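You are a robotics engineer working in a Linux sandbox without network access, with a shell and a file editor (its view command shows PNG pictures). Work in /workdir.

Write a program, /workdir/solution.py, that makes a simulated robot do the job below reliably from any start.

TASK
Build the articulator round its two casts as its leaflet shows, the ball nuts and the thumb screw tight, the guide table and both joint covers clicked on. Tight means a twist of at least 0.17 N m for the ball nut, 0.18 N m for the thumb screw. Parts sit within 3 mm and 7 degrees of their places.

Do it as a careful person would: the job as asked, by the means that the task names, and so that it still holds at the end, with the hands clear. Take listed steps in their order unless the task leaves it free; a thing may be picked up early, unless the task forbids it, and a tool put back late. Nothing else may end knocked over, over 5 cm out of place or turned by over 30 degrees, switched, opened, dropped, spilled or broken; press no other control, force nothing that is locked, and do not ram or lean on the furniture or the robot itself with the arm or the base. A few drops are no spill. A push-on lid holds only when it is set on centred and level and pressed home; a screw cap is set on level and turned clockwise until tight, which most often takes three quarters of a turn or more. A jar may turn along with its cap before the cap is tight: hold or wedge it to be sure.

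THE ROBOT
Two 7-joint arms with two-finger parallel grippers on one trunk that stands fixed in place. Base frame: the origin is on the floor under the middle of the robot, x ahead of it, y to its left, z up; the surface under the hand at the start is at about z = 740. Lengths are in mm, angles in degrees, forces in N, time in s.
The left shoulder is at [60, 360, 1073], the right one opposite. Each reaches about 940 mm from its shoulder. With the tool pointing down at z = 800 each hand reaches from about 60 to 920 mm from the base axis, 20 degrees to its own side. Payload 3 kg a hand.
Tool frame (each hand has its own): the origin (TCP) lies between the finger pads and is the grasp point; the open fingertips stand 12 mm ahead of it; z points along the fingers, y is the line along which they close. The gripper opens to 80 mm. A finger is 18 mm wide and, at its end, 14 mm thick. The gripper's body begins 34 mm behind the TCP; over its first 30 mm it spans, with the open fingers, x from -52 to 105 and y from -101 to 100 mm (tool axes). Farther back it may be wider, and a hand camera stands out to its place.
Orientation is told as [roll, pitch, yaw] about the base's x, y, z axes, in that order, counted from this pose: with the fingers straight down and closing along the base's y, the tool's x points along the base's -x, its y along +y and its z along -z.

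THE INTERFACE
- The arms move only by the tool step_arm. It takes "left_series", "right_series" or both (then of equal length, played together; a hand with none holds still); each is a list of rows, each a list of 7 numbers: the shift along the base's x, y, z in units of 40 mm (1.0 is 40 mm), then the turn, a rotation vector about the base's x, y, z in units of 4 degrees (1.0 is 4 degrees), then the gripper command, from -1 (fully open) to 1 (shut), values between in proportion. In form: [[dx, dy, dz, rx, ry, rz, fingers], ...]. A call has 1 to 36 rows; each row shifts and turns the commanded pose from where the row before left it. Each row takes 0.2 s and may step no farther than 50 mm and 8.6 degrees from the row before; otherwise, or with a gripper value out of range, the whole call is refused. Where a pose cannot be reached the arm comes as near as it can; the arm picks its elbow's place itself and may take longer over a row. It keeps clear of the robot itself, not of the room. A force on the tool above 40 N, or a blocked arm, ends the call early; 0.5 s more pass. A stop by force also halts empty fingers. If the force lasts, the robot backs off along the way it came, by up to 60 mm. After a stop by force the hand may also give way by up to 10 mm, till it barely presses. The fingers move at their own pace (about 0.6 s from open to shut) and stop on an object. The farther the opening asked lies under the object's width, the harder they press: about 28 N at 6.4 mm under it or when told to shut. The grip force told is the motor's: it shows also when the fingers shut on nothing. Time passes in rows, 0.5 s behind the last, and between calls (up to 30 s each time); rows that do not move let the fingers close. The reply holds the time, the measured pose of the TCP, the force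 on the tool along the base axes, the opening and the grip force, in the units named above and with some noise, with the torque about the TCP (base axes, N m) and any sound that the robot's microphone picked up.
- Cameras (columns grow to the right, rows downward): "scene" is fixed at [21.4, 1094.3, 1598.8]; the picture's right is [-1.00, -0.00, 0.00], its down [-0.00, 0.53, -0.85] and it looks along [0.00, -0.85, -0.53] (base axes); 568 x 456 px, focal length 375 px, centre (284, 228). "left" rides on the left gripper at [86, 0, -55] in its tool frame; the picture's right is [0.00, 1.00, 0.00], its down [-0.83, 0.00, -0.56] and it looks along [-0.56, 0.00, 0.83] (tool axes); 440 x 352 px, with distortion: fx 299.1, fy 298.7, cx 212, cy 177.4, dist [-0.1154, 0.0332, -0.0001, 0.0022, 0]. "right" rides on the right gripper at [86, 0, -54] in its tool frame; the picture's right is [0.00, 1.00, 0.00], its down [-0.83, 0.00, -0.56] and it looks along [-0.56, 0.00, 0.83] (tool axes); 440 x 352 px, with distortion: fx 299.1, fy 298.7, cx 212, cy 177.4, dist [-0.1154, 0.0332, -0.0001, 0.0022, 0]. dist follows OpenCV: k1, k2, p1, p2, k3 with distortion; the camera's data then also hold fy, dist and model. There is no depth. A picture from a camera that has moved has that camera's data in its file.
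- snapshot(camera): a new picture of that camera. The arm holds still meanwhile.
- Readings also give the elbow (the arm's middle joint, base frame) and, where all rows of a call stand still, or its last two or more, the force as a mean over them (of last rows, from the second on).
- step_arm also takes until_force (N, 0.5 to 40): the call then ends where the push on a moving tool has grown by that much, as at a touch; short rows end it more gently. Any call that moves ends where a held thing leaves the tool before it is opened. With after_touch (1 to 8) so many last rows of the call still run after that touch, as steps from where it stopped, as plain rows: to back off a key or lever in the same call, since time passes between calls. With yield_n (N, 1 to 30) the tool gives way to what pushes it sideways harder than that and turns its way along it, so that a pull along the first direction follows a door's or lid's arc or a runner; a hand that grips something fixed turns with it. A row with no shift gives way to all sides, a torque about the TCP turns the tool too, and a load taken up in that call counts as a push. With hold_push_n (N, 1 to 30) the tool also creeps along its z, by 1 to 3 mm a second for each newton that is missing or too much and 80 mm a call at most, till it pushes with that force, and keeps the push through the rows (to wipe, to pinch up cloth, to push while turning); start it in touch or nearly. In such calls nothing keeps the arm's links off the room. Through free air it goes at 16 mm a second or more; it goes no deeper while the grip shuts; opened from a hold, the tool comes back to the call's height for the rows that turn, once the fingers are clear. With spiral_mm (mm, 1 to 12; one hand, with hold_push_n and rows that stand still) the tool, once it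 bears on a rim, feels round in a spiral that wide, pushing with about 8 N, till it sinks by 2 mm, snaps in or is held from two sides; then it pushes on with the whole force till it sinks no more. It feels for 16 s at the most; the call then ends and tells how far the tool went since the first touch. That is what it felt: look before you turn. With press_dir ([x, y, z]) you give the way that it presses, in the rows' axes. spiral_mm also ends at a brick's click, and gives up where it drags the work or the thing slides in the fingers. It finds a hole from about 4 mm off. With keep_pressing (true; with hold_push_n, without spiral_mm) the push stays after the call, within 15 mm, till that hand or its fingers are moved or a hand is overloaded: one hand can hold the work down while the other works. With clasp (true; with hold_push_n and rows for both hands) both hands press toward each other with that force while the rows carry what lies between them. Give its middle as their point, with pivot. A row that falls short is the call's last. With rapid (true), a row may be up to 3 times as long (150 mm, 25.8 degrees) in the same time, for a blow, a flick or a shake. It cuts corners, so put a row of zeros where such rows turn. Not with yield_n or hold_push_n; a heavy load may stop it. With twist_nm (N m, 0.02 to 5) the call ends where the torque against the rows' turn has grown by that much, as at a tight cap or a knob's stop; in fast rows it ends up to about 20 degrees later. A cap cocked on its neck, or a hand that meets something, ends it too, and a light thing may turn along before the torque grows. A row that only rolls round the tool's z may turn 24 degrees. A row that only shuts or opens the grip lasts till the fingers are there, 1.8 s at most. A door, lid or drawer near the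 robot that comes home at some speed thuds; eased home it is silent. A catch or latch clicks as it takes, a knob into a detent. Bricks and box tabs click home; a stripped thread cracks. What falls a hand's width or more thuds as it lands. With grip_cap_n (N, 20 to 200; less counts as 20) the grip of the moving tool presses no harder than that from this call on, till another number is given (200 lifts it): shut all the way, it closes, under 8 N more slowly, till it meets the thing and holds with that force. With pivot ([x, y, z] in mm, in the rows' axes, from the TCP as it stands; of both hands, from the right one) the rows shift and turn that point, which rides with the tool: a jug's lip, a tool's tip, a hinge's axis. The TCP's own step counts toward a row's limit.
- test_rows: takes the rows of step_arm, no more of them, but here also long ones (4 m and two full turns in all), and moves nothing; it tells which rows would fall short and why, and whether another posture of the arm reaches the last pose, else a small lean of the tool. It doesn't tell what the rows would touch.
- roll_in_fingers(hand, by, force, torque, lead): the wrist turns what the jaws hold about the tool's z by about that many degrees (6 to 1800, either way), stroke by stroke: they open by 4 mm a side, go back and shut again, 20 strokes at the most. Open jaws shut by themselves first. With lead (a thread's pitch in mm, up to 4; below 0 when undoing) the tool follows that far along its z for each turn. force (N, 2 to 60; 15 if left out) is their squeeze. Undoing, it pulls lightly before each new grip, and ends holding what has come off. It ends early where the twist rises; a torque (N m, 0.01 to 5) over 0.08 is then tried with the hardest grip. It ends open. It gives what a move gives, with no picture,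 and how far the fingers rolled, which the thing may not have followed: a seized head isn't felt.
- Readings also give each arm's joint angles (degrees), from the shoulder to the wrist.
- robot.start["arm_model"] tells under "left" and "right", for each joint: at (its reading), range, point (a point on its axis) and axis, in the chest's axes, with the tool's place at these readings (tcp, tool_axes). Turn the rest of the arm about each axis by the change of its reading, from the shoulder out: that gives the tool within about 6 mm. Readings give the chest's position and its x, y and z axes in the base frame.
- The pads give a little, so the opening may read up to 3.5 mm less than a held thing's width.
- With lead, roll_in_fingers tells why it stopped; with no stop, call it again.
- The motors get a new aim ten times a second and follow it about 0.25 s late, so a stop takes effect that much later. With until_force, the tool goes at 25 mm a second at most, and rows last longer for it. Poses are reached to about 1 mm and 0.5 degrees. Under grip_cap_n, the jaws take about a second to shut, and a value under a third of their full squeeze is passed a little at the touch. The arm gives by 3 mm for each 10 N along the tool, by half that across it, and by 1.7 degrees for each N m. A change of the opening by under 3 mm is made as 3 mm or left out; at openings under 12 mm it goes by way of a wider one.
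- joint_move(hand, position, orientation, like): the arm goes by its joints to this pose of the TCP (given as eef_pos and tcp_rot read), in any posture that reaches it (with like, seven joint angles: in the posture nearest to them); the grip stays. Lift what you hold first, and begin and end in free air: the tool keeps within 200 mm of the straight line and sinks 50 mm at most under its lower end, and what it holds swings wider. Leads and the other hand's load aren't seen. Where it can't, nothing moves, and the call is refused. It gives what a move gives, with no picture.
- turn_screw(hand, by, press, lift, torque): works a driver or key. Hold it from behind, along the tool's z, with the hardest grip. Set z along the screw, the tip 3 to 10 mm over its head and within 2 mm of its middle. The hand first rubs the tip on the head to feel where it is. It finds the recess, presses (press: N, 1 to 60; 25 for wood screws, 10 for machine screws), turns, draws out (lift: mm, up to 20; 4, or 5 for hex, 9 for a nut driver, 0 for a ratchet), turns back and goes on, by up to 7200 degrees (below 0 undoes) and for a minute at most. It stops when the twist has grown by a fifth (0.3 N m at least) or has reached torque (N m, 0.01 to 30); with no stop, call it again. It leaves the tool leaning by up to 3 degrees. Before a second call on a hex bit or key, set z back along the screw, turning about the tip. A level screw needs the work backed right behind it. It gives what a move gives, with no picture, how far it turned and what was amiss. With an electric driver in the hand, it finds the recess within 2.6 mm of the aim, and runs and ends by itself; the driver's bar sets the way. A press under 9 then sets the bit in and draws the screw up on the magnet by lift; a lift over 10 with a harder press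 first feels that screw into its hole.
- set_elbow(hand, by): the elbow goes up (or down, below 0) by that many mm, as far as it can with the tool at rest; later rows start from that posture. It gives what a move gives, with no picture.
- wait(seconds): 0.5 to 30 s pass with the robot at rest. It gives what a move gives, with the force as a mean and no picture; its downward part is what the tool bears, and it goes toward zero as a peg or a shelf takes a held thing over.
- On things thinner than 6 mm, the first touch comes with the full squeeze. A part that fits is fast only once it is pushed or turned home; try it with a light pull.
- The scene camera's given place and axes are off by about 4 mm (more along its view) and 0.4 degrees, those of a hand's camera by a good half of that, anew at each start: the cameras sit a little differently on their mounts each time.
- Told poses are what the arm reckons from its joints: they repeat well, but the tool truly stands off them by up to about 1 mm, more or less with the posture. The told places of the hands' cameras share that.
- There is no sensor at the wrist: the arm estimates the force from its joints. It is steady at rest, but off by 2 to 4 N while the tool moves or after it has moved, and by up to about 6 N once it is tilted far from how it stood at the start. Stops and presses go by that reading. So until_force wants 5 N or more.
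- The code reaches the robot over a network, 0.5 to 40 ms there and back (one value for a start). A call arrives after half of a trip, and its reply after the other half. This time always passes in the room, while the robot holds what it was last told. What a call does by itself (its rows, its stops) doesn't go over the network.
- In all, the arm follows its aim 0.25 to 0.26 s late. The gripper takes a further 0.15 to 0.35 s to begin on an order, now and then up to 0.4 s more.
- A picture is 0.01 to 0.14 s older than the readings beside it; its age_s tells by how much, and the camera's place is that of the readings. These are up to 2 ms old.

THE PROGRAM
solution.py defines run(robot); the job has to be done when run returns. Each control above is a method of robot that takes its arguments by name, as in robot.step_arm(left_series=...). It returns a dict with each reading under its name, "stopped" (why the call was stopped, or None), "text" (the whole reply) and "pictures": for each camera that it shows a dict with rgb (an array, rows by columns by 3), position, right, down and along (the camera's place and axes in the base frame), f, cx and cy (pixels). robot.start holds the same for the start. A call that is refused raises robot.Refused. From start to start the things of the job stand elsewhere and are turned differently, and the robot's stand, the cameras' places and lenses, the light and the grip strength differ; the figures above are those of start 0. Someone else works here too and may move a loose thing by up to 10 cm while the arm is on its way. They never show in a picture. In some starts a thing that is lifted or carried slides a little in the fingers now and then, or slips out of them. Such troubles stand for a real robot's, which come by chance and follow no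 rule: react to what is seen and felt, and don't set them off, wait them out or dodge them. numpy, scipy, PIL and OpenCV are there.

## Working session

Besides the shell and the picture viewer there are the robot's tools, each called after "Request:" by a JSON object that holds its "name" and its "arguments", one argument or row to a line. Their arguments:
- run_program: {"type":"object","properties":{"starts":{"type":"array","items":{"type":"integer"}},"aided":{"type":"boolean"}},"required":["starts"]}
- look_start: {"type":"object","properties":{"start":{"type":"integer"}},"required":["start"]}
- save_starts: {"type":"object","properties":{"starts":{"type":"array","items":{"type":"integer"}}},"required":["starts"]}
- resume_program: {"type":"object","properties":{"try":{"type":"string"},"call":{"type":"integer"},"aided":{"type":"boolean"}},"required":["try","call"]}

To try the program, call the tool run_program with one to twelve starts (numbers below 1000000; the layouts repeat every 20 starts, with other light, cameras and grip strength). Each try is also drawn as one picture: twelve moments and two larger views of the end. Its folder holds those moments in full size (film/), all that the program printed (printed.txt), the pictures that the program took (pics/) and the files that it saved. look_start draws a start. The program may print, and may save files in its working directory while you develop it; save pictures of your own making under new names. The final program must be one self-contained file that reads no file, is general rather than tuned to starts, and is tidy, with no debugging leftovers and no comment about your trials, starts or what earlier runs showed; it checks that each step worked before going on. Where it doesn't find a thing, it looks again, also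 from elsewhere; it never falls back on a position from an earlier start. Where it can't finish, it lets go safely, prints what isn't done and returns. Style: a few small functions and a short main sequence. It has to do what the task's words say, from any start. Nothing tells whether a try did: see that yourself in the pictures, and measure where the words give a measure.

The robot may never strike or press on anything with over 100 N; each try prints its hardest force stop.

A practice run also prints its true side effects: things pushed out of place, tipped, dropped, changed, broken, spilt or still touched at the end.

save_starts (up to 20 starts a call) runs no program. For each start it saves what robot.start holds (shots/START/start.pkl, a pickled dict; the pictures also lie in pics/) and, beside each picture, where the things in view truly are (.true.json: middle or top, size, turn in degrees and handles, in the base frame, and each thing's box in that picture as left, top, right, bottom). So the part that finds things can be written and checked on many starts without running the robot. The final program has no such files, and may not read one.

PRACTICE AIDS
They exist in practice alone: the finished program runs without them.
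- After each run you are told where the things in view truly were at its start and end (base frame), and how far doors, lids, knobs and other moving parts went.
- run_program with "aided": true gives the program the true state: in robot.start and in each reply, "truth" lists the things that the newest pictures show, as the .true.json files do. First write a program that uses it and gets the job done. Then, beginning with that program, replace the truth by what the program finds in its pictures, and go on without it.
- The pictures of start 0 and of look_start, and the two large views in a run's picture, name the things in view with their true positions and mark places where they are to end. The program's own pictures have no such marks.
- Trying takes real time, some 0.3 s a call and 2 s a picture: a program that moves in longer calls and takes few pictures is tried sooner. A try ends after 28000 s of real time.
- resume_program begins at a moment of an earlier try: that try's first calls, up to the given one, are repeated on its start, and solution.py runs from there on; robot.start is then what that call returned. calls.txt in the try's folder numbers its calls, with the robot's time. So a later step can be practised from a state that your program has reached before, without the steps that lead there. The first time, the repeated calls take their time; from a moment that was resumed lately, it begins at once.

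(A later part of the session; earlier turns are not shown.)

View /workdir/v/a.png

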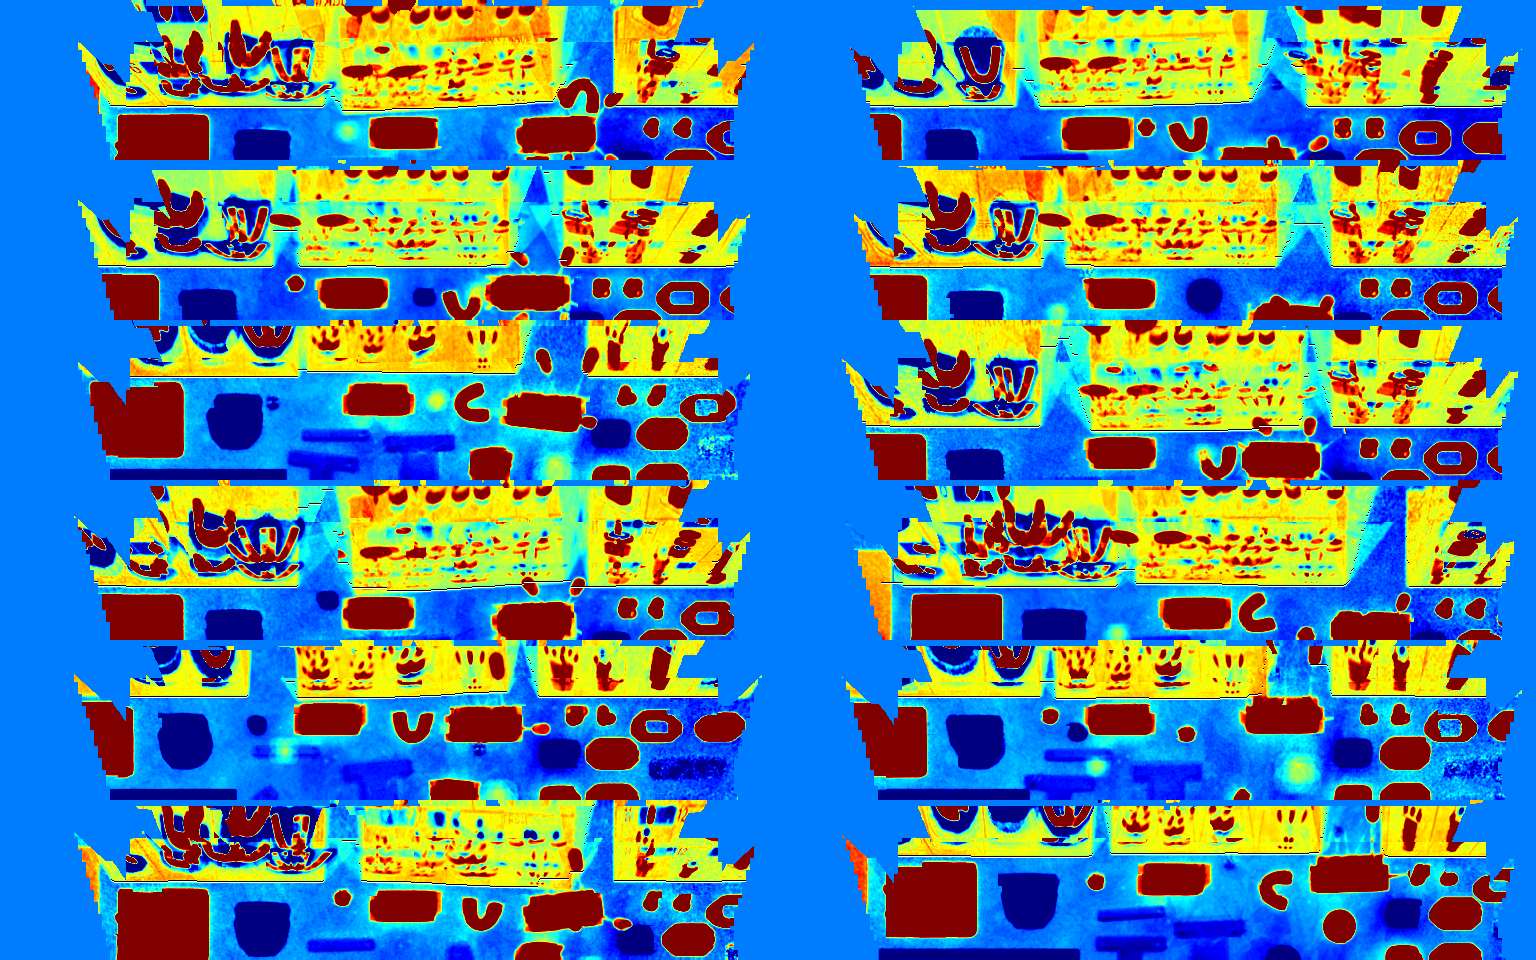

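```bash
cd /workdir && ls src dev && cat src/10_geometry.py src/20_parts.py src/25_kinds.py
```

```text
dev:
cal005.pkl
cal006.pkl
calall.pkl
calall.py
data.py
exp1.py
exp10.py
exp11.py
exp12.py
exp13.py
exp14.py
exp2.py
exp3.py
exp4.py
exp5.py
exp6.py
exp7.py
exp8.py
exp9.py
expbase.py
fing.py
geo.py
logv.py
m1.py
m2.py
m3.py
mosaic.py
shapefit.py
sheet.py
sv.py
t_all.py
t_find.py
t_guess.py
xlib.py

src:
10_geometry.py
20_parts.py
25_kinds.py
30_vision.py
35_search.py
40_arm.py
import itertools
from dataclasses import dataclass
from functools import cached_property, lru_cache

import cv2
import numpy as np
from scipy import ndimage
from scipy.spatial import ConvexHull
from scipy.spatial.transform import Rotation

UP = np.array([0.0, 0.0, 1.0])


# ---------------------------------------------------------------- geometry

def frame(axes=np.eye(3), origin=(0, 0, 0)):
    pose = np.eye(4)
    pose[:3, :3], pose[:3, 3] = axes, origin
    return pose


def shift(x=0.0, y=0.0, z=0.0):
    return frame(origin=(x, y, z))


def turn(axis, degrees):
    i, j = {'x': (1, 2), 'y': (2, 0), 'z': (0, 1)}[axis]
    c, s = np.cos(np.radians(degrees)), np.sin(np.radians(degrees))
    pose = np.eye(4)
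    pose[i, i], pose[i, j], pose[j, i], pose[j, j] = c, -s, s, c
    return pose


def inv(pose):
    return frame(pose[:3, :3].T, -pose[:3, :3].T @ pose[:3, 3])


def carry(pose, points):
    return np.asarray(points) @ pose[:3, :3].T + pose[:3, 3]


def norm(vectors):
    return np.linalg.norm(vectors, axis=-1)


def unit(vectors):
    return vectors / np.maximum(norm(vectors), 1e-9)[..., None]


def moved(pose, step):
    """The pose after a step: a shift and a rotation vector (radians) about its origin."""
    return frame(Rotation.from_rotvec(step[3:]).as_matrix() @ pose[:3, :3], pose[:3, 3] + step[:3])


def step_between(start, end):
    spin = Rotation.from_matrix(end[:3, :3] @ start[:3, :3].T).as_rotvec()
    return np.r_[end[:3, 3] - start[:3, 3], spin]


def apart(one, other):
    """Distance in mm and angle in degrees between two poses."""
    step = step_between(one, other)
    return norm(step[:3]), np.degrees(norm(step[3:]))


def wrap(degrees, period=360):
    return (degrees + period / 2) % period - period / 2


def tilt_of(pose):
    return np.degrees(np.arccos(np.clip(pose[2, 2], -1, 1)))


def yaw_of(pose):
    return np.degrees(np.arctan2(pose[1, 0] - pose[0, 1], pose[0, 0] + pose[1, 1]))


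def levelled(pose):
    return shift(*pose[:3, 3]) @ turn('z', yaw_of(pose))


def at_height(outline, z):
    return np.c_[outline, np.full(len(outline), float(z))]


def circle(radius, centre=(0, 0), count=24):
    angles = np.arange(count) * 2 * np.pi / count
    return np.c_[np.cos(angles), np.sin(angles)] * radius + centre


def mirrored(half):
    """A closed outline from its right half, which runs from front to rear."""
    half = np.array(half, float)
    return np.r_[half, half[::-1] * (-1, 1)]


def rounded_bar(half_length, front, rear, radius):
    arc = circle(radius, count=12)
    return mirrored(np.r_[arc[[9, 10, 11, 0]] + (half_length - radius, front + radius),
                          arc[:4] + (half_length - radius, rear - radius)])


def along(path, spacing):
    """Evenly spread points of a polyline, and its direction at each."""
    legs = np.diff(path, axis=0)
    ends = np.cumsum(norm(legs))
    count = max(int(ends[-1] / spacing), 2)
    runs = (np.arange(count) + 0.5) * ends[-1] / count
    leg = np.searchsorted(ends, runs)
    ways = unit(legs[leg])
    return path[leg + 1] - ways * (ends[leg] - runs)[:, None], ways


class Shape:
    """A rigid body as convex solids, with the edges by which a camera sees it."""

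    def __init__(self, spacing=1.5):
        self.spacing = spacing
        self.solids, self.corners, self.balls = [], [], []
        self.edges = np.zeros((0, 7))   # point, direction, weight
        self.flanks = np.zeros((0, 5))  # point on a cylinder's axis, radius, weight

    def solid(self, corners):
        self.corners.append(np.array(corners, float))
        self.solids.append(np.unique(ConvexHull(corners).equations.round(5), axis=0))
        return self

    def box(self, xs, ys, zs):
        return self.solid(list(itertools.product(xs, ys, zs)))

    def edge(self, path, weight=1.0):
        if weight:
            points, ways = along(np.array(path, float), self.spacing)
            self.edges = np.r_[self.edges, np.c_[points, ways, np.full(len(ways), weight)]]
        return self

    def loop(self, outline, z, weight=1.0):
        return self.edge(at_height(np.r_[outline, outline[:1]], z), weight)

    def prism(self, outline, low, high, weights=(0.5, 1.0)):
        self.loop(outline, low, weights[0]).loop(outline, high, weights[1])
        return self.solid(np.r_[at_height(outline, low), at_height(outline, high)])

    def ring(self, radius, z, centre=(0, 0), weight=1.0):
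        return self.loop(circle(radius, centre, 120), z, weight)

    def cylinder(self, radius, low, high, centre=(0, 0), weights=(1.0, 1.0, 1.0), tip=None):
        """A cylinder or cone; the weights are those of its lower rim, flanks and upper rim."""
        tip = tip or radius
        self.ring(radius, low, centre, weights[0]).ring(tip, high, centre, weights[2])
        if weights[1]:
            axis, _ = along(np.array([(*centre, low), (*centre, high)], float), self.spacing)
            radii = np.interp(axis[:, 2], (low, high), (radius, tip))
            self.flanks = np.r_[self.flanks, np.c_[axis, radii, np.full(len(axis), weights[1])]]
        return self.solid(np.r_[at_height(circle(radius, centre), low), at_height(circle(tip, centre), high)])

    def ball(self, radius, z):
        self.balls.append((radius, z))
        ways = np.array([w for w in itertools.product((-1, 0, 1), repeat=3) if any(w)], float)
        return self.solid(unit(ways) * radius + (0, 0, z))

    def welded(self):
        """Drops the edges along which two of the solids join flush."""
        points, ways = self.edges[:, :3], self.edges[:, 3:6]
        outside = points + np.cross(ways, UP) * 0.7
        seam = (self.distance(outside) < 0.05) & (self.edges[:, 6] <= 1)
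        self.edges = self.edges[~seam]
        return self

    @cached_property
    def bounds(self):
        corners = np.concatenate(self.corners)
        return np.array([corners.min(0), corners.max(0)])

    @cached_property
    def middle(self):
        return self.bounds.mean(0)

    @cached_property
    def radius(self):
        return norm(np.concatenate(self.corners) - self.middle).max()

    @cached_property
    def core(self):
        """Points spread evenly through the body."""
        points = np.random.default_rng(0).uniform(*self.bounds, (8000, 3))
        return points[self.distance(points) < -1][:400]

    @cached_property
    def skin(self):
        """Points a few millimetres apart all over the body's surface."""
        step, points = 2.5 * self.spacing, list(self.corners)
        for corners in self.corners:
            for triangle in corners[ConvexHull(corners).simplices]:
                count = int(norm(triangle - np.roll(triangle, 1, 0)).max() / step) + 1
                i, j = np.triu_indices(count + 1)
                points.append(np.c_[i, j - i, count - j] @ triangle / count)
        points = np.concatenate(points)
        return points[np.unique(points // step, axis=0, return_index=True)[1]]

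    def distance(self, points):
        """A lower bound of the points' distances from the body; negative inside."""
        return np.min([(points @ planes[:, :3].T + planes[:, 3]).max(1) for planes in self.solids], axis=0)

    def hides(self, points, eye):
        hidden = np.zeros(len(points), bool)
        for planes in self.solids:
            start = points @ planes[:, :3].T + planes[:, 3] + 0.25
            rate = (eye - points) @ planes[:, :3].T + 1e-9
            cross = -start / rate
            enter = np.where(rate < 0, cross, 0).max(1).clip(0)
            hidden |= enter < np.where(rate > 0, cross, 1).min(1)
        return hidden

    def contour(self, eye):
        """The edges and silhouette lines that show from a viewpoint."""
        view = eye[:2] - self.flanks[:, :2]
        spread = np.arccos(np.minimum(self.flanks[:, 3] / np.maximum(norm(view), 1e-6), 1))
        steep = norm(view) / np.maximum(norm(eye - self.flanks[:, :3]), 1e-6)
        lines = [self.edges]
        for side in (-1, 1):
            angle = np.arctan2(view[:, 1], view[:, 0]) + side * spread
            points = self.flanks[:, :3] + at_height(np.c_[np.cos(angle), np.sin(angle)], 0) * self.flanks[:, 3:4]
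            lines.append(np.c_[points, np.tile(UP * side, (len(points), 1)), self.flanks[:, 4] * steep])
        for radius, z in self.balls:
            sight = unit(eye - (0, 0, z))
            across = unit(np.cross(sight, (0.6, 0.8, 0.01)))
            spokes = circle(1) @ np.array([across, np.cross(sight, across)])
            lines.append(np.c_[spokes * radius + (0, 0, z), np.cross(sight, spokes), np.full(len(spokes), 0.5)])
        lines = np.concatenate(lines)
        return lines, ~self.hides(lines[:, :3], eye)


# ---------------------------------------------------------------- the parts' shapes
# A part's axes are those it has when built in: z up from its underside, y toward the posts.

POSTS = [(-55, 60), (55, 60)]
FRONT_HOLE = (0, -72)
FRAME_PEGS = [(0, -16), (0, 16)]
CAST_PEGS = [(-14, 0), (14, 0)]
CAST_BASE = mirrored([(1, -30.5), (19.7, -24.8), (29, -8.4), (34.3, 20.2), (29.9, 28.8)])


def drilled(shape, radius, z, centres, weight=2):
    for centre in centres:
        shape.ring(radius, z, centre, weight)
    return shape


def pegged(shape, z):
    for centre in CAST_PEGS:
        shape.cylinder(4.3, z, z + 5.4, centre, (0.4, 1, 1), tip=2.85)
    return shape


def toothed(shape, low, high):
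    arch = mirrored([(0, -22), (11, -19), (20, -8), (27, 21)])
    for pair in (0, 1, 2, 4, 5, 6):
        shape.prism(np.r_[circle(4.5, arch[pair], 6), circle(4.5, arch[pair + 1], 6)], low, high, (0, 0))
    return shape


def lower_frame_shape():
    nose = mirrored([(11, -89.7), (17.2, -88), (21.8, -82), (36, -19.5), (36, 50)])
    shape = Shape(2).prism(rounded_bar(69, 44.8, 75, 5.2), 0, 16.4).prism(nose, 0, 16.4).welded()
    for post, peg in zip(POSTS, FRAME_PEGS):
        shape.cylinder(2.8, 16.4, 102, post, (0, 0.7, 0.5)).cylinder(2.8, 16.4, 21.7, peg, (0.3, 0.3, 0.3), tip=2.5)
    return drilled(shape, 4.4, 16.4, [FRONT_HOLE])


def upper_frame_shape():
    nose = mirrored([(7, -87.5), (14.5, -84), (17.7, -76), (22.2, 50)])
    shape = Shape(2).prism(rounded_bar(69, 45.8, 73.8, 5.3), 0, 9.7).prism(nose, 0, 9.7).welded()
    return drilled(drilled(shape, 4.4, 9.7, [FRONT_HOLE, (0, 0)]), 6.4, 9.7, POSTS)


def crossbar_shape():
    return drilled(Shape(2).prism(rounded_bar(67.1, -11.1, 11.1, 7.4), 0, 9.8), 3.9, 9.8, [(-55, 0), (55, 0)])


def lower_plate_shape():
    return pegged(drilled(Shape().cylinder(28.7, 0, 8.6), 3.2, 8.6, FRAME_PEGS), 8.6)


def upper_plate_shape():
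    return drilled(Shape().cylinder(28.7, 0, 8.6), 4.6, 8.6, CAST_PEGS + [(0, 0)])


def lower_cast_shape():
    return toothed(Shape().cylinder(27.4, 0, 11, weights=(1, 0.5, 0)).prism(CAST_BASE, 11, 22.4, (1, 0.6)), 22, 33.5)


def upper_cast_shape():
    shape = Shape().cylinder(27.7, 23.9, 32.3).prism(CAST_BASE, 10.9, 22.6, (0.4, 1))
    return toothed(pegged(shape, 32.3), 0.5, 11)


def wax_shape():
    outer = np.array([(0, -27.2), (7, -26.2), (14, -23.4), (22.1, -17), (26.5, -10), (29.2, -2), (33.2, 10), (35.3, 25.7)])
    inner = np.array([(0, -13.9), (3.5, -13.6), (7, -12.7), (10, -9.5), (12.1, -5), (14.2, 1), (16.1, 12), (18.8, 27.3)])
    shape = Shape()
    for side in ((1, 1), (-1, 1)):
        for path, z in itertools.product((outer, inner), (0, 8.7)):
            shape.edge(at_height(path * side, z))
        shape.edge(at_height(np.array([outer[-1], inner[-1]]) * side, 5.6))
        for k in range(len(outer) - 1):
            shape.prism(np.r_[outer[k:k + 2], inner[k:k + 2]] * side, 0, 8.7, (0, 0))
    return shape


def guide_shape():
    return Shape().cylinder(14.9, 9.5, 18.6).cylinder(4, 0, 9.5, weights=(0, 0, 0))


def pillar_shape():
    return Shape().cylinder(8.5, 0, 65.7).ring(4.1, 65.7, weight=0.5)


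def nut_shape():
    return Shape().cylinder(12.4, 0, 10.6).ball(5.5, 17.9)


def pin_shape():
    return Shape().cylinder(7.4, 105, 119.2).cylinder(2.9, 0, 105, weights=(0, 0.5, 0))


def screw_shape():
    shape = Shape().cylinder(13.9, 25.2, 36).cylinder(7, 18, 25.2, weights=(0.3, 0.3, 0))
    return shape.cylinder(3, 0.9, 18, weights=(0.3, 1, 0.3))


def cover_shape():
    return Shape().cylinder(12, 0, 12.9)


def rack_shape():
    shape = Shape(2).prism(rounded_bar(66, -24, 24, 2), 0, 25.5)
    for x in (-50, 0, 50):
        shape.cylinder(3, 25.5, 46, (x, 0), (0, 0, 0))
    return shape


def leaflet_shape():
    shape = Shape(4).solid([(x, y, z) for x in (-210, 210) for y, z in ((0, 0), (140, 265), (193, 0))])
    return shape.edge([(-210, 100, 190), (-210, 0, 0.5), (210, 0, 0.5), (210, 100, 190)])


# ---------------------------------------------------------------- the kinds of things

BENCH = 740.0
# Colours as multiples of the bench's grey.
STEEL, WHITE, BLACK = (1.15, 1.15, 1.18), (1.42, 1.38, 1.34), (0.25, 0.25, 0.25)
RED, PINK, BLUE = (1.1, 0.36, 0.33), (1.11, 0.54, 0.6), (0.33, 0.54, 0.88)
YELLOW, MINT, TEAL = (1.19, 0.98, 0.48), (0.86, 1.02, 0.89), (0.34, 0.8, 0.78)
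BRASS, WOOD, MAT = (0.91, 0.76, 0.45), (0.9, 0.7, 0.46), (0.29, 0.49, 0.41)


@dataclass(eq=False)
class Kind:
    name: str
    shape: Shape
    colours: list
    period: int = 0         # the turn about z after which it is the same again; 0 if it is round
    holds: tuple = ()       # where to pinch it: x, y, z, the tool's yaw, how far back the TCP stays, the width
    entry: float = 8        # how far above its seat it begins to meet the other parts
    tilts: tuple = (0,)     # the ways it can lie, as turns about x; the usual one first
    floors: tuple = (0,)    # the heights above the bench at which to look for it
    squeeze: float = 200    # the hardest grip that it bears


LOWER_FRAME = Kind('lower frame', lower_frame_shape(), [STEEL], 360)
UPPER_FRAME = Kind('upper frame', upper_frame_shape(), [STEEL], 360,
                   [(0, 18, 5, 90, 8.5, 42), (0, 2, 5, 90, 8.5, 41), (0, 32, 5, 90, 8.5, 43)], 13)
CROSSBAR = Kind('crossbar', crossbar_shape(), [STEEL], 180, [(x, 0, 5, 0, 8.5, 22) for x in (20, -20, 28, -28)], 20)
LOWER_PLATE = Kind('blue plate', lower_plate_shape(), [BLUE], 180, [(0, 0, 5, yaw, 8.5, 57.5) for yaw in range(0, 180, 15)])
UPPER_PLATE = Kind('red plate', upper_plate_shape(), [RED], 180, LOWER_PLATE.holds)
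LOWER_CAST = Kind('lower cast', lower_cast_shape(), [YELLOW], 360, [(0, 5, 16, 90, 3, 66)])
UPPER_CAST = Kind('upper cast', upper_cast_shape(), [WHITE, MINT], 360, [(0, 0, 28, yaw, 8, 55.5) for yaw in range(0, 180, 15)])
WAX = Kind('wax bite', wax_shape(), [PINK], 360,
           [(22.5, 4, 5, 76, 8, 16), (-22.5, 4, 5, 104, 8, 16), (0, -20.5, 5, 0, 8, 16)], squeeze=20)
GUIDE = Kind('guide table', guide_shape(), [WHITE], 0, [(0, 0, 14, 0, 8.5, 30)], 10, floors=(0, 10))
PILLAR = Kind('pillar', pillar_shape(), [BLACK], 0, [(0, 0, 58, 0, 6, 17), (0, 0, 20, 0, 5, 17)], 86, (0, 90), (26, 0))
NUT = Kind('ball nut', nut_shape(), [BRASS], 0, [(0, 0, 6, 0, 9, 25)], 10)
PIN = Kind('incisal pin', pin_shape(), [RED], 0, [(0, 0, 111, 0, 3, 15), (0, 0, 70, 0, 8, 6)], 88, (0, 88), (4, 0))
SCREW = Kind('thumb screw', screw_shape(), [BLACK], 0, [(0, 0, 31, 0, 3, 28), (0, 0, 7, 0, 3, 6)], 18, (180, 65, 93), (0, 10))
COVER = Kind('joint cover', cover_shape(), [TEAL], 0, [(0, 0, 7, 0, 7.5, 24)], 4)
RACK = Kind('pillar rack', rack_shape(), [WOOD], 180)
LEAFLET = Kind('leaflet', leaflet_shape(), [WHITE], 360)
```

```bash
cd /workdir && cat src/30_vision.py src/35_search.py
```

```text
# ---------------------------------------------------------------- seeing

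OPPONENT = np.array([[0.33, 0.34, 0.33], [0.9, -0.9, 0.0], [0.45, 0.45, -0.9]], np.float32)
ON_BENCH = (30, 30, 0.01, 0.01, 0.01, 30)  # how far a fit may go: mm along and degrees about x, y, z
LEVEL = (30, 30, 10, 0.01, 0.01, 30)
FREE = (30, 30, 30, 30, 30, 30)


class Picture:
    """A hand camera's picture, white-balanced on the grey in it."""

    def __init__(self, data, tool, mount, fingers):
        self.tool, self.pose, self.fingers = tool, tool @ mount, fingers
        self.focal = np.array([data['f'], data.get('fy', data['f'])])
        self.centre = np.array([data['cx'], data['cy']])
        self.dist = np.array(data.get('dist', np.zeros(5)), float)
        rgb = np.asarray(data['rgb'], np.float32)
        self.size = np.array(rgb.shape[1::-1])
        some = rgb[::4, ::4].reshape(-1, 3)
        grey = some[(np.ptp(some, axis=1) < 0.25 * some.max(1)) & (some.max(1) > 0.5 * np.percentile(some, 90))]
        self.rgb = cv2.GaussianBlur(rgb / np.median(grey if len(grey) > 50 else some + 1, axis=0), (0, 0), 0.6)
        self.shades = self.rgb @ OPPONENT.T

    def project(self, points):
        """The pixels of points, and which of them lie in the picture."""
        local = carry(inv(self.pose), points)
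        depth = np.maximum(local[..., 2], 1)
        x, y = local[..., 0] / depth, local[..., 1] / depth
        r2 = np.minimum(x * x + y * y, 2)
        k1, k2, p1, p2, k3 = self.dist
        gain = 1 + r2 * (k1 + r2 * (k2 + r2 * k3))
        pixels = np.stack([x * gain + 2 * p1 * x * y + p2 * (r2 + 2 * x * x),
                           y * gain + 2 * p2 * x * y + p1 * (r2 + 2 * y * y)], -1) * self.focal + self.centre
        return pixels, (r2 < 2) & (depth > 1) & (pixels > 2).all(-1) & (pixels < self.size - 3).all(-1)

    def shows(self, points, others=()):
        """Which points are in the picture and not behind the fingers or other things."""
        eye = self.pose[:3, 3]
        seen = self.project(points)[1]
        for shape, pose in [(self.fingers, self.tool)] * bool(self.fingers) + list(others):
            local, local_eye = carry(inv(pose), points), carry(inv(pose), eye)
            near = seen & (norm(np.cross(unit(local - local_eye), shape.middle - local_eye)) < shape.radius)
            if near.any():
                seen[near] = ~shape.hides(local[near], local_eye)
        return seen

    def mask(self, things=()):
        """A picture that is 0 where the fingers or the things are and 1 elsewhere."""
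        mask = np.ones(self.rgb.shape[:2], np.uint8)
        for shape, pose in [(self.fingers, self.tool), *things]:
            for corners in shape.corners:
                pixels, inside = self.project(carry(pose, corners))
                if inside.any():
                    cv2.fillConvexPoly(mask, cv2.convexHull(pixels.round().astype(np.int32)), 0)
        return cv2.erode(mask, np.ones((7, 7), np.uint8))

    def contour(self, shape, pose, others=()):
        lines, open_ = shape.contour(carry(inv(pose), self.pose[:3, 3]))
        lines = lines[open_]
        return lines[self.shows(carry(pose, lines[:, :3]), others)]

    def contrasts(self, lines, pose, reach):
        """Edge contrast at half-pixel steps across the lines; also their pixels and normals."""
        points = carry(pose, lines[:, :3])
        pixels = self.project(points)[0]
        ways = unit(self.project(points + 0.1 * lines[:, 3:6] @ pose[:3, :3].T)[0] - pixels)
        normals = ways[:, ::-1] * (1, -1)
        across = np.arange(-reach - 1, reach + 1.1, 0.5)
        grid = pixels[:, None] + across[:, None] * normals[:, None]
        profile = sum(sample(self.shades, grid + k * ways[:, None]) for k in (-1, 0, 1)) / 3
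        return norm(profile[:, 2:] - profile[:, :-2]), pixels, normals

    def match(self, lines, pose, reach):
        """For each point of the lines: the nearest strong edge's pixel, the normal, and a weight."""
        contrast, pixels, normals = self.contrasts(lines, pose, reach)
        before, middle, after = contrast[:, :-2], contrast[:, 1:-1], contrast[:, 2:]
        across = np.arange(-reach, reach + 0.1, 0.5)
        worth = np.where((middle >= before) & (middle > after), clarity(middle), 0)
        best = np.arange(len(lines)), (worth * np.exp(-(across / reach) ** 2)).argmax(1)
        bend = np.minimum((before - 2 * middle + after)[best], -1e-6)
        offset = across[best[1]] + np.clip(0.25 * (before - after)[best] / bend, -0.5, 0.5)
        return pixels + offset[:, None] * normals, normals, worth[best] * lines[:, 6]


def sample(image, pixels):
    pixels = pixels.astype(np.float32)
    return cv2.remap(image, pixels[..., 0], pixels[..., 1], cv2.INTER_CUBIC, borderMode=cv2.BORDER_REPLICATE)


def clarity(contrast):
    return contrast ** 2 / (contrast ** 2 + 0.05 ** 2)


def edge_equations(picture, lines, pose, reach):
    """Weighted offsets of the seen edges from the lines, their rates of change with a shift, and the points."""
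    found, normals, weights = picture.match(lines, pose, reach)
    points = carry(pose, lines[:, :3])
    pixels = picture.project(points + np.r_[np.zeros((1, 3)), 0.01 * np.eye(3)][:, None])[0]
    offsets = ((found - pixels[0]) * normals).sum(1)
    rates = ((pixels[1:] - pixels[0]) * normals).sum(2).T / 0.01
    weights = np.sqrt(weights) / (1 + (2.5 * offsets / reach) ** 2)
    return offsets * weights, rates * weights[:, None], points


def stiffness(freedom):
    return np.diag(1 / np.r_[freedom[:3], np.radians(freedom[3:])] ** 2)


def fit(shape, pose, pictures, freedom=ON_BENCH, others=(), reaches=(6, 4, 3, 2, 1.5, 1.5), axes=np.eye(3)):
    """Moves a shape until its contour lies on the pictures' edges."""
    start = pose
    basis = np.kron(np.eye(2), axes)
    prior = basis @ stiffness(freedom) @ basis.T
    for count, reach in enumerate(reaches):
        if count % 2 == 0:
            contours = [picture.contour(shape, pose, others) for picture in pictures]
        left, right = prior.copy(), prior @ step_between(pose, start)
        for picture, lines in zip(pictures, contours):
            if len(lines):
                offsets, rates, points = edge_equations(picture, lines, pose, reach)
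                rows = np.c_[rates, np.cross(points - pose[:3, 3], rates)]
                left += rows.T @ rows
                right += rows.T @ offsets
        pose = moved(pose, np.linalg.solve(left, right))
    return pose


def support(shape, pose, pictures, others=()):
    """The share of a shape's contour that lies on edges in the pictures."""
    found, total = 0.0, 10.0
    for picture in pictures:
        lines = picture.contour(shape, pose, others)
        if len(lines):
            pixels, _, weights = picture.match(lines, pose, 2)
            offsets = norm(pixels - picture.project(carry(pose, lines[:, :3]))[0])
            slack = 0.8 + 80 / norm(picture.pose[:3, 3] - pose[:3, 3])
            found += weights @ np.exp(-(offsets / slack) ** 2)
            total += lines[:, 6].sum()
    return found / total


# ---------------------------------------------------------------- searching

CELL = 2.0


def likeness(rgb, colours):
    """From 0 to 1: how well pixels match one of the colours, in light or shade."""
    value = rgb.mean(-1).clip(0.02)
    hue = rgb / value[..., None]
    best = 0
    for colour in np.array(colours):
        tint = colour / colour.mean()
        slack = 0.04 + 0.02 / colour.mean() + 0.2 * norm(tint - 1)
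        shade = np.log(value / colour.mean()) / (0.3 + 0.05 / colour.mean() + 0.5 * norm(tint - 1))
        best = np.maximum(best, 1 / (1 + (((hue - tint) ** 2).sum(-1) / slack ** 2 + shade ** 2) ** 2))
    return best


def colour_share(colours, points, pictures, others):
    shares = [likeness(sample(picture.rgb, picture.project(points[None])[0])[0], colours)[picture.shows(points, others)]
              for picture in pictures]
    return sum(map(np.sum, shares)) / (sum(map(len, shares)) + 2)


def credit(kind, pose, pictures, others=()):
    """How well the pictures bear out a thing: its edges show, and its colour fills it but not its surroundings."""
    shape = kind.shape
    filled = colour_share(kind.colours, carry(pose, shape.core[:60]), pictures, others)
    if likeness(np.ones(3), kind.colours) < 0.1:
        around = at_height(circle(shape.radius + 2), 0) + carry(pose, shape.middle)
        filled *= (1 - colour_share(kind.colours, around, pictures, others)) ** 2
    return support(shape, pose, pictures, others) * np.sqrt(filled)


def settle(shape, pose, pictures, others=()):
    """Fits a thing as it is thought to lie, or in any attitude if that suits the pictures much better."""
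    poses = [fit(shape, pose, pictures, freedom, others) for freedom in (ON_BENCH, FREE)]
    flat, free = (support(shape, pose, pictures, others) for pose in poses)
    sunk = carry(poses[1], shape.skin)[:, 2].min() < BENCH - 3
    return poses[int(free > 1.1 * flat + 0.04 and not sunk)]


def overlaps(shape, pose, things):
    points = carry(pose, shape.core[:100])
    return any(np.mean(other.distance(carry(inv(place), points)) < 0) > 0.3 for other, place in things)


def best_views(pictures, point, count=5):
    showing = [picture for picture in pictures if picture.shows(point[None])[0]]
    return sorted(showing, key=lambda picture: norm(picture.pose[:3, 3] - point))[:count]


def resting(shape, tilt, floor):
    pose = turn('x', tilt)
    return shift(z=BENCH + floor - carry(pose, np.concatenate(shape.corners))[:, 2].min()) @ pose


class Overview:
    """Pictures merged into maps of a part of the bench, as seen from above."""

    def __init__(self, pictures, low, high):
        self.pictures, self.levels = pictures, {}
        self.grid = np.stack(np.meshgrid(*(np.arange(a, b, CELL) for a, b in zip(low, high)), indexing='ij'), -1)
        self.images = [np.dstack([cv2.GaussianBlur(picture.rgb, (0, 0), 0.7), picture.mask()]) for picture in pictures]

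    def flatten(self, picture, image, height):
        """An image laid onto the level plane at a height, and where on that plane it shows anything."""
        coarse = cv2.resize(self.grid, None, fx=0.25, fy=0.25, interpolation=cv2.INTER_AREA)
        pixels, inside = picture.project(np.dstack([coarse, np.full(coarse.shape[:2], height)]))
        fine = cv2.resize(np.dstack([pixels, inside]).astype(np.float32), self.grid.shape[1::-1])
        flat = cv2.remap(image, fine[..., 0], fine[..., 1], cv2.INTER_LINEAR)
        return flat[..., :-1], flat[..., -1] * fine[..., 2] > 0.99

    def level(self, height):
        """At a height: the edges (their doubled direction as a complex number), the colours, and what is seen."""
        if height not in self.levels:
            edges, colours, count = 0, 0, 0
            for picture, image in zip(self.pictures, self.images):
                rgb, seen = self.flatten(picture, image, height)
                slopes = np.gradient(cv2.transform(rgb, OPPONENT), axis=(0, 1))
                doubled = (slopes[0] + 1j * slopes[1]) ** 2 @ np.ones(3, np.complex64)
                edges += seen * doubled / (abs(doubled) + 0.04 ** 2)
                colours += seen[..., None] * rgb
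                count += seen.astype(np.float32)
            self.levels[height] = edges / (count + 0.3), colours / count.clip(1)[..., None], count > 0
        return self.levels[height]

    def guesses(self, kind, rest, count, yaws=None):
        """The poses, turned and shifted from a resting pose, at which a thing fits the maps best."""
        shape = kind.shape
        rest = shift(*-carry(rest, shape.middle)[:2]) @ rest
        lines, open_ = shape.contour(carry(inv(rest), (0, 0, BENCH + 500)))
        lines = lines[open_]
        points, weights = carry(rest, lines[:, :3]), lines[:, 6] / lines[:, 6].sum()
        edges, colours, _ = self.level(5 * round(points[:, 2] @ weights / 5))
        maps = np.dstack([edges.real, edges.imag, likeness(colours, kind.colours)]).astype(np.float32)
        half = int(shape.radius / CELL) + 3
        maps = np.pad(cv2.GaussianBlur(maps, (0, 0), 0.6), ((half, half), (half, half), (0, 0)))
        period = kind.period if abs(rest[2, 2]) > 0.99 else 360
        yaws = np.arange(0, period or 1, min(300 / shape.radius, 12)) if yaws is None else yaws
        scores = []
        for yaw in yaws:
            pose = turn('z', yaw) @ rest
            doubled = -(lines[:, 3:6] @ pose[:2, :3].T @ (1, 1j)) ** 2 * weights
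            pattern = np.zeros((2 * half + 1, 2 * half + 1, 3), np.float32)
            for spots, values in ((lines[:, :3], np.c_[doubled.real, doubled.imag, 0 * weights]),
                                  (shape.core, (0, 0, 0.5 / len(shape.core)))):
                np.add.at(pattern, tuple((carry(pose, spots)[:, :2] / CELL + half).round().astype(int).T), values)
            scores.append(cv2.matchTemplate(maps, pattern, cv2.TM_CCORR))
        scores, found, near = np.array(scores), [], max(shape.radius - 60, 10)
        for _ in range(count):
            k, i, j = np.unravel_index(scores.argmax(), scores.shape)
            found.append(shift(*self.grid[i, j]) @ turn('z', yaws[k]) @ rest)
            scores[abs(wrap(yaws - yaws[k], period or 1)) < 25] *= norm(self.grid - self.grid[i, j]) > near
        return found

    def find(self, kind, known):
        """The most credible pose of a thing that isn't one of the known things, and its credit."""
        found = [(0, None)]
        for tilt, floor in itertools.product(kind.tilts, kind.floors):
            for guess in self.guesses(kind, resting(kind.shape, tilt, floor), 5):
                views = best_views(self.pictures, carry(guess, kind.shape.middle))
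                pose = settle(kind.shape, guess, views, known)
                if not overlaps(kind.shape, pose, known):
                    found.append((credit(kind, pose, views, known), pose))
        return max(found, key=lambda candidate: candidate[0])

    def leaflets(self):
        """The poses of the leaflets, which stand like tents and face the robot."""
        foot = Kind('foot', Shape(4).box((-210, 210), (0, 8), (0, 4)).edge([(-210, 0, 4), (210, 0, 4)]), LEAFLET.colours)
        found = []
        for guess in self.guesses(foot, shift(z=BENCH - 4), 5, np.arange(-100, -79, 1)):
            slid = [fit(LEAFLET.shape, guess @ shift(x, 0, 4), self.pictures) for x in range(-20, 21, 10)]
            merit, pose = max(((credit(LEAFLET, pose, self.pictures), pose) for pose in slid), key=lambda pair: pair[0])
            print('leaflet', merit, pose[:3, 3], yaw_of(pose), support(LEAFLET.shape, pose, self.pictures))
            if merit > 0.3:
                found.append(pose)
        return found

    def clutter(self, known):
        """Points that fill the low things on the bench other than the known ones: no picture sees the bench through them."""
        images = []
        for picture in self.pictures:
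            value = picture.rgb.mean(-1)
            bare = (value > 0.42) & (np.ptp(picture.rgb, axis=-1) < 0.2 * value) | (likeness(picture.rgb, [MAT]) > 0.2)
            images.append(np.dstack([bare, picture.mask(known)]).astype(np.float32))
        points, filled = [], True
        for height in BENCH + np.array([5, 12, 19, 26, 34]):
            flats = [self.flatten(picture, image, height) for picture, image in zip(self.pictures, images)]
            filled &= (sum(seen for _, seen in flats) > 0) & (sum(bare[..., 0] * seen for bare, seen in flats) < 0.5)
            filled = ndimage.binary_opening(filled, np.ones((3, 3)))
            points.append(at_height(self.grid[::2, ::2][filled[::2, ::2]], height))
        return np.concatenate(points)
```

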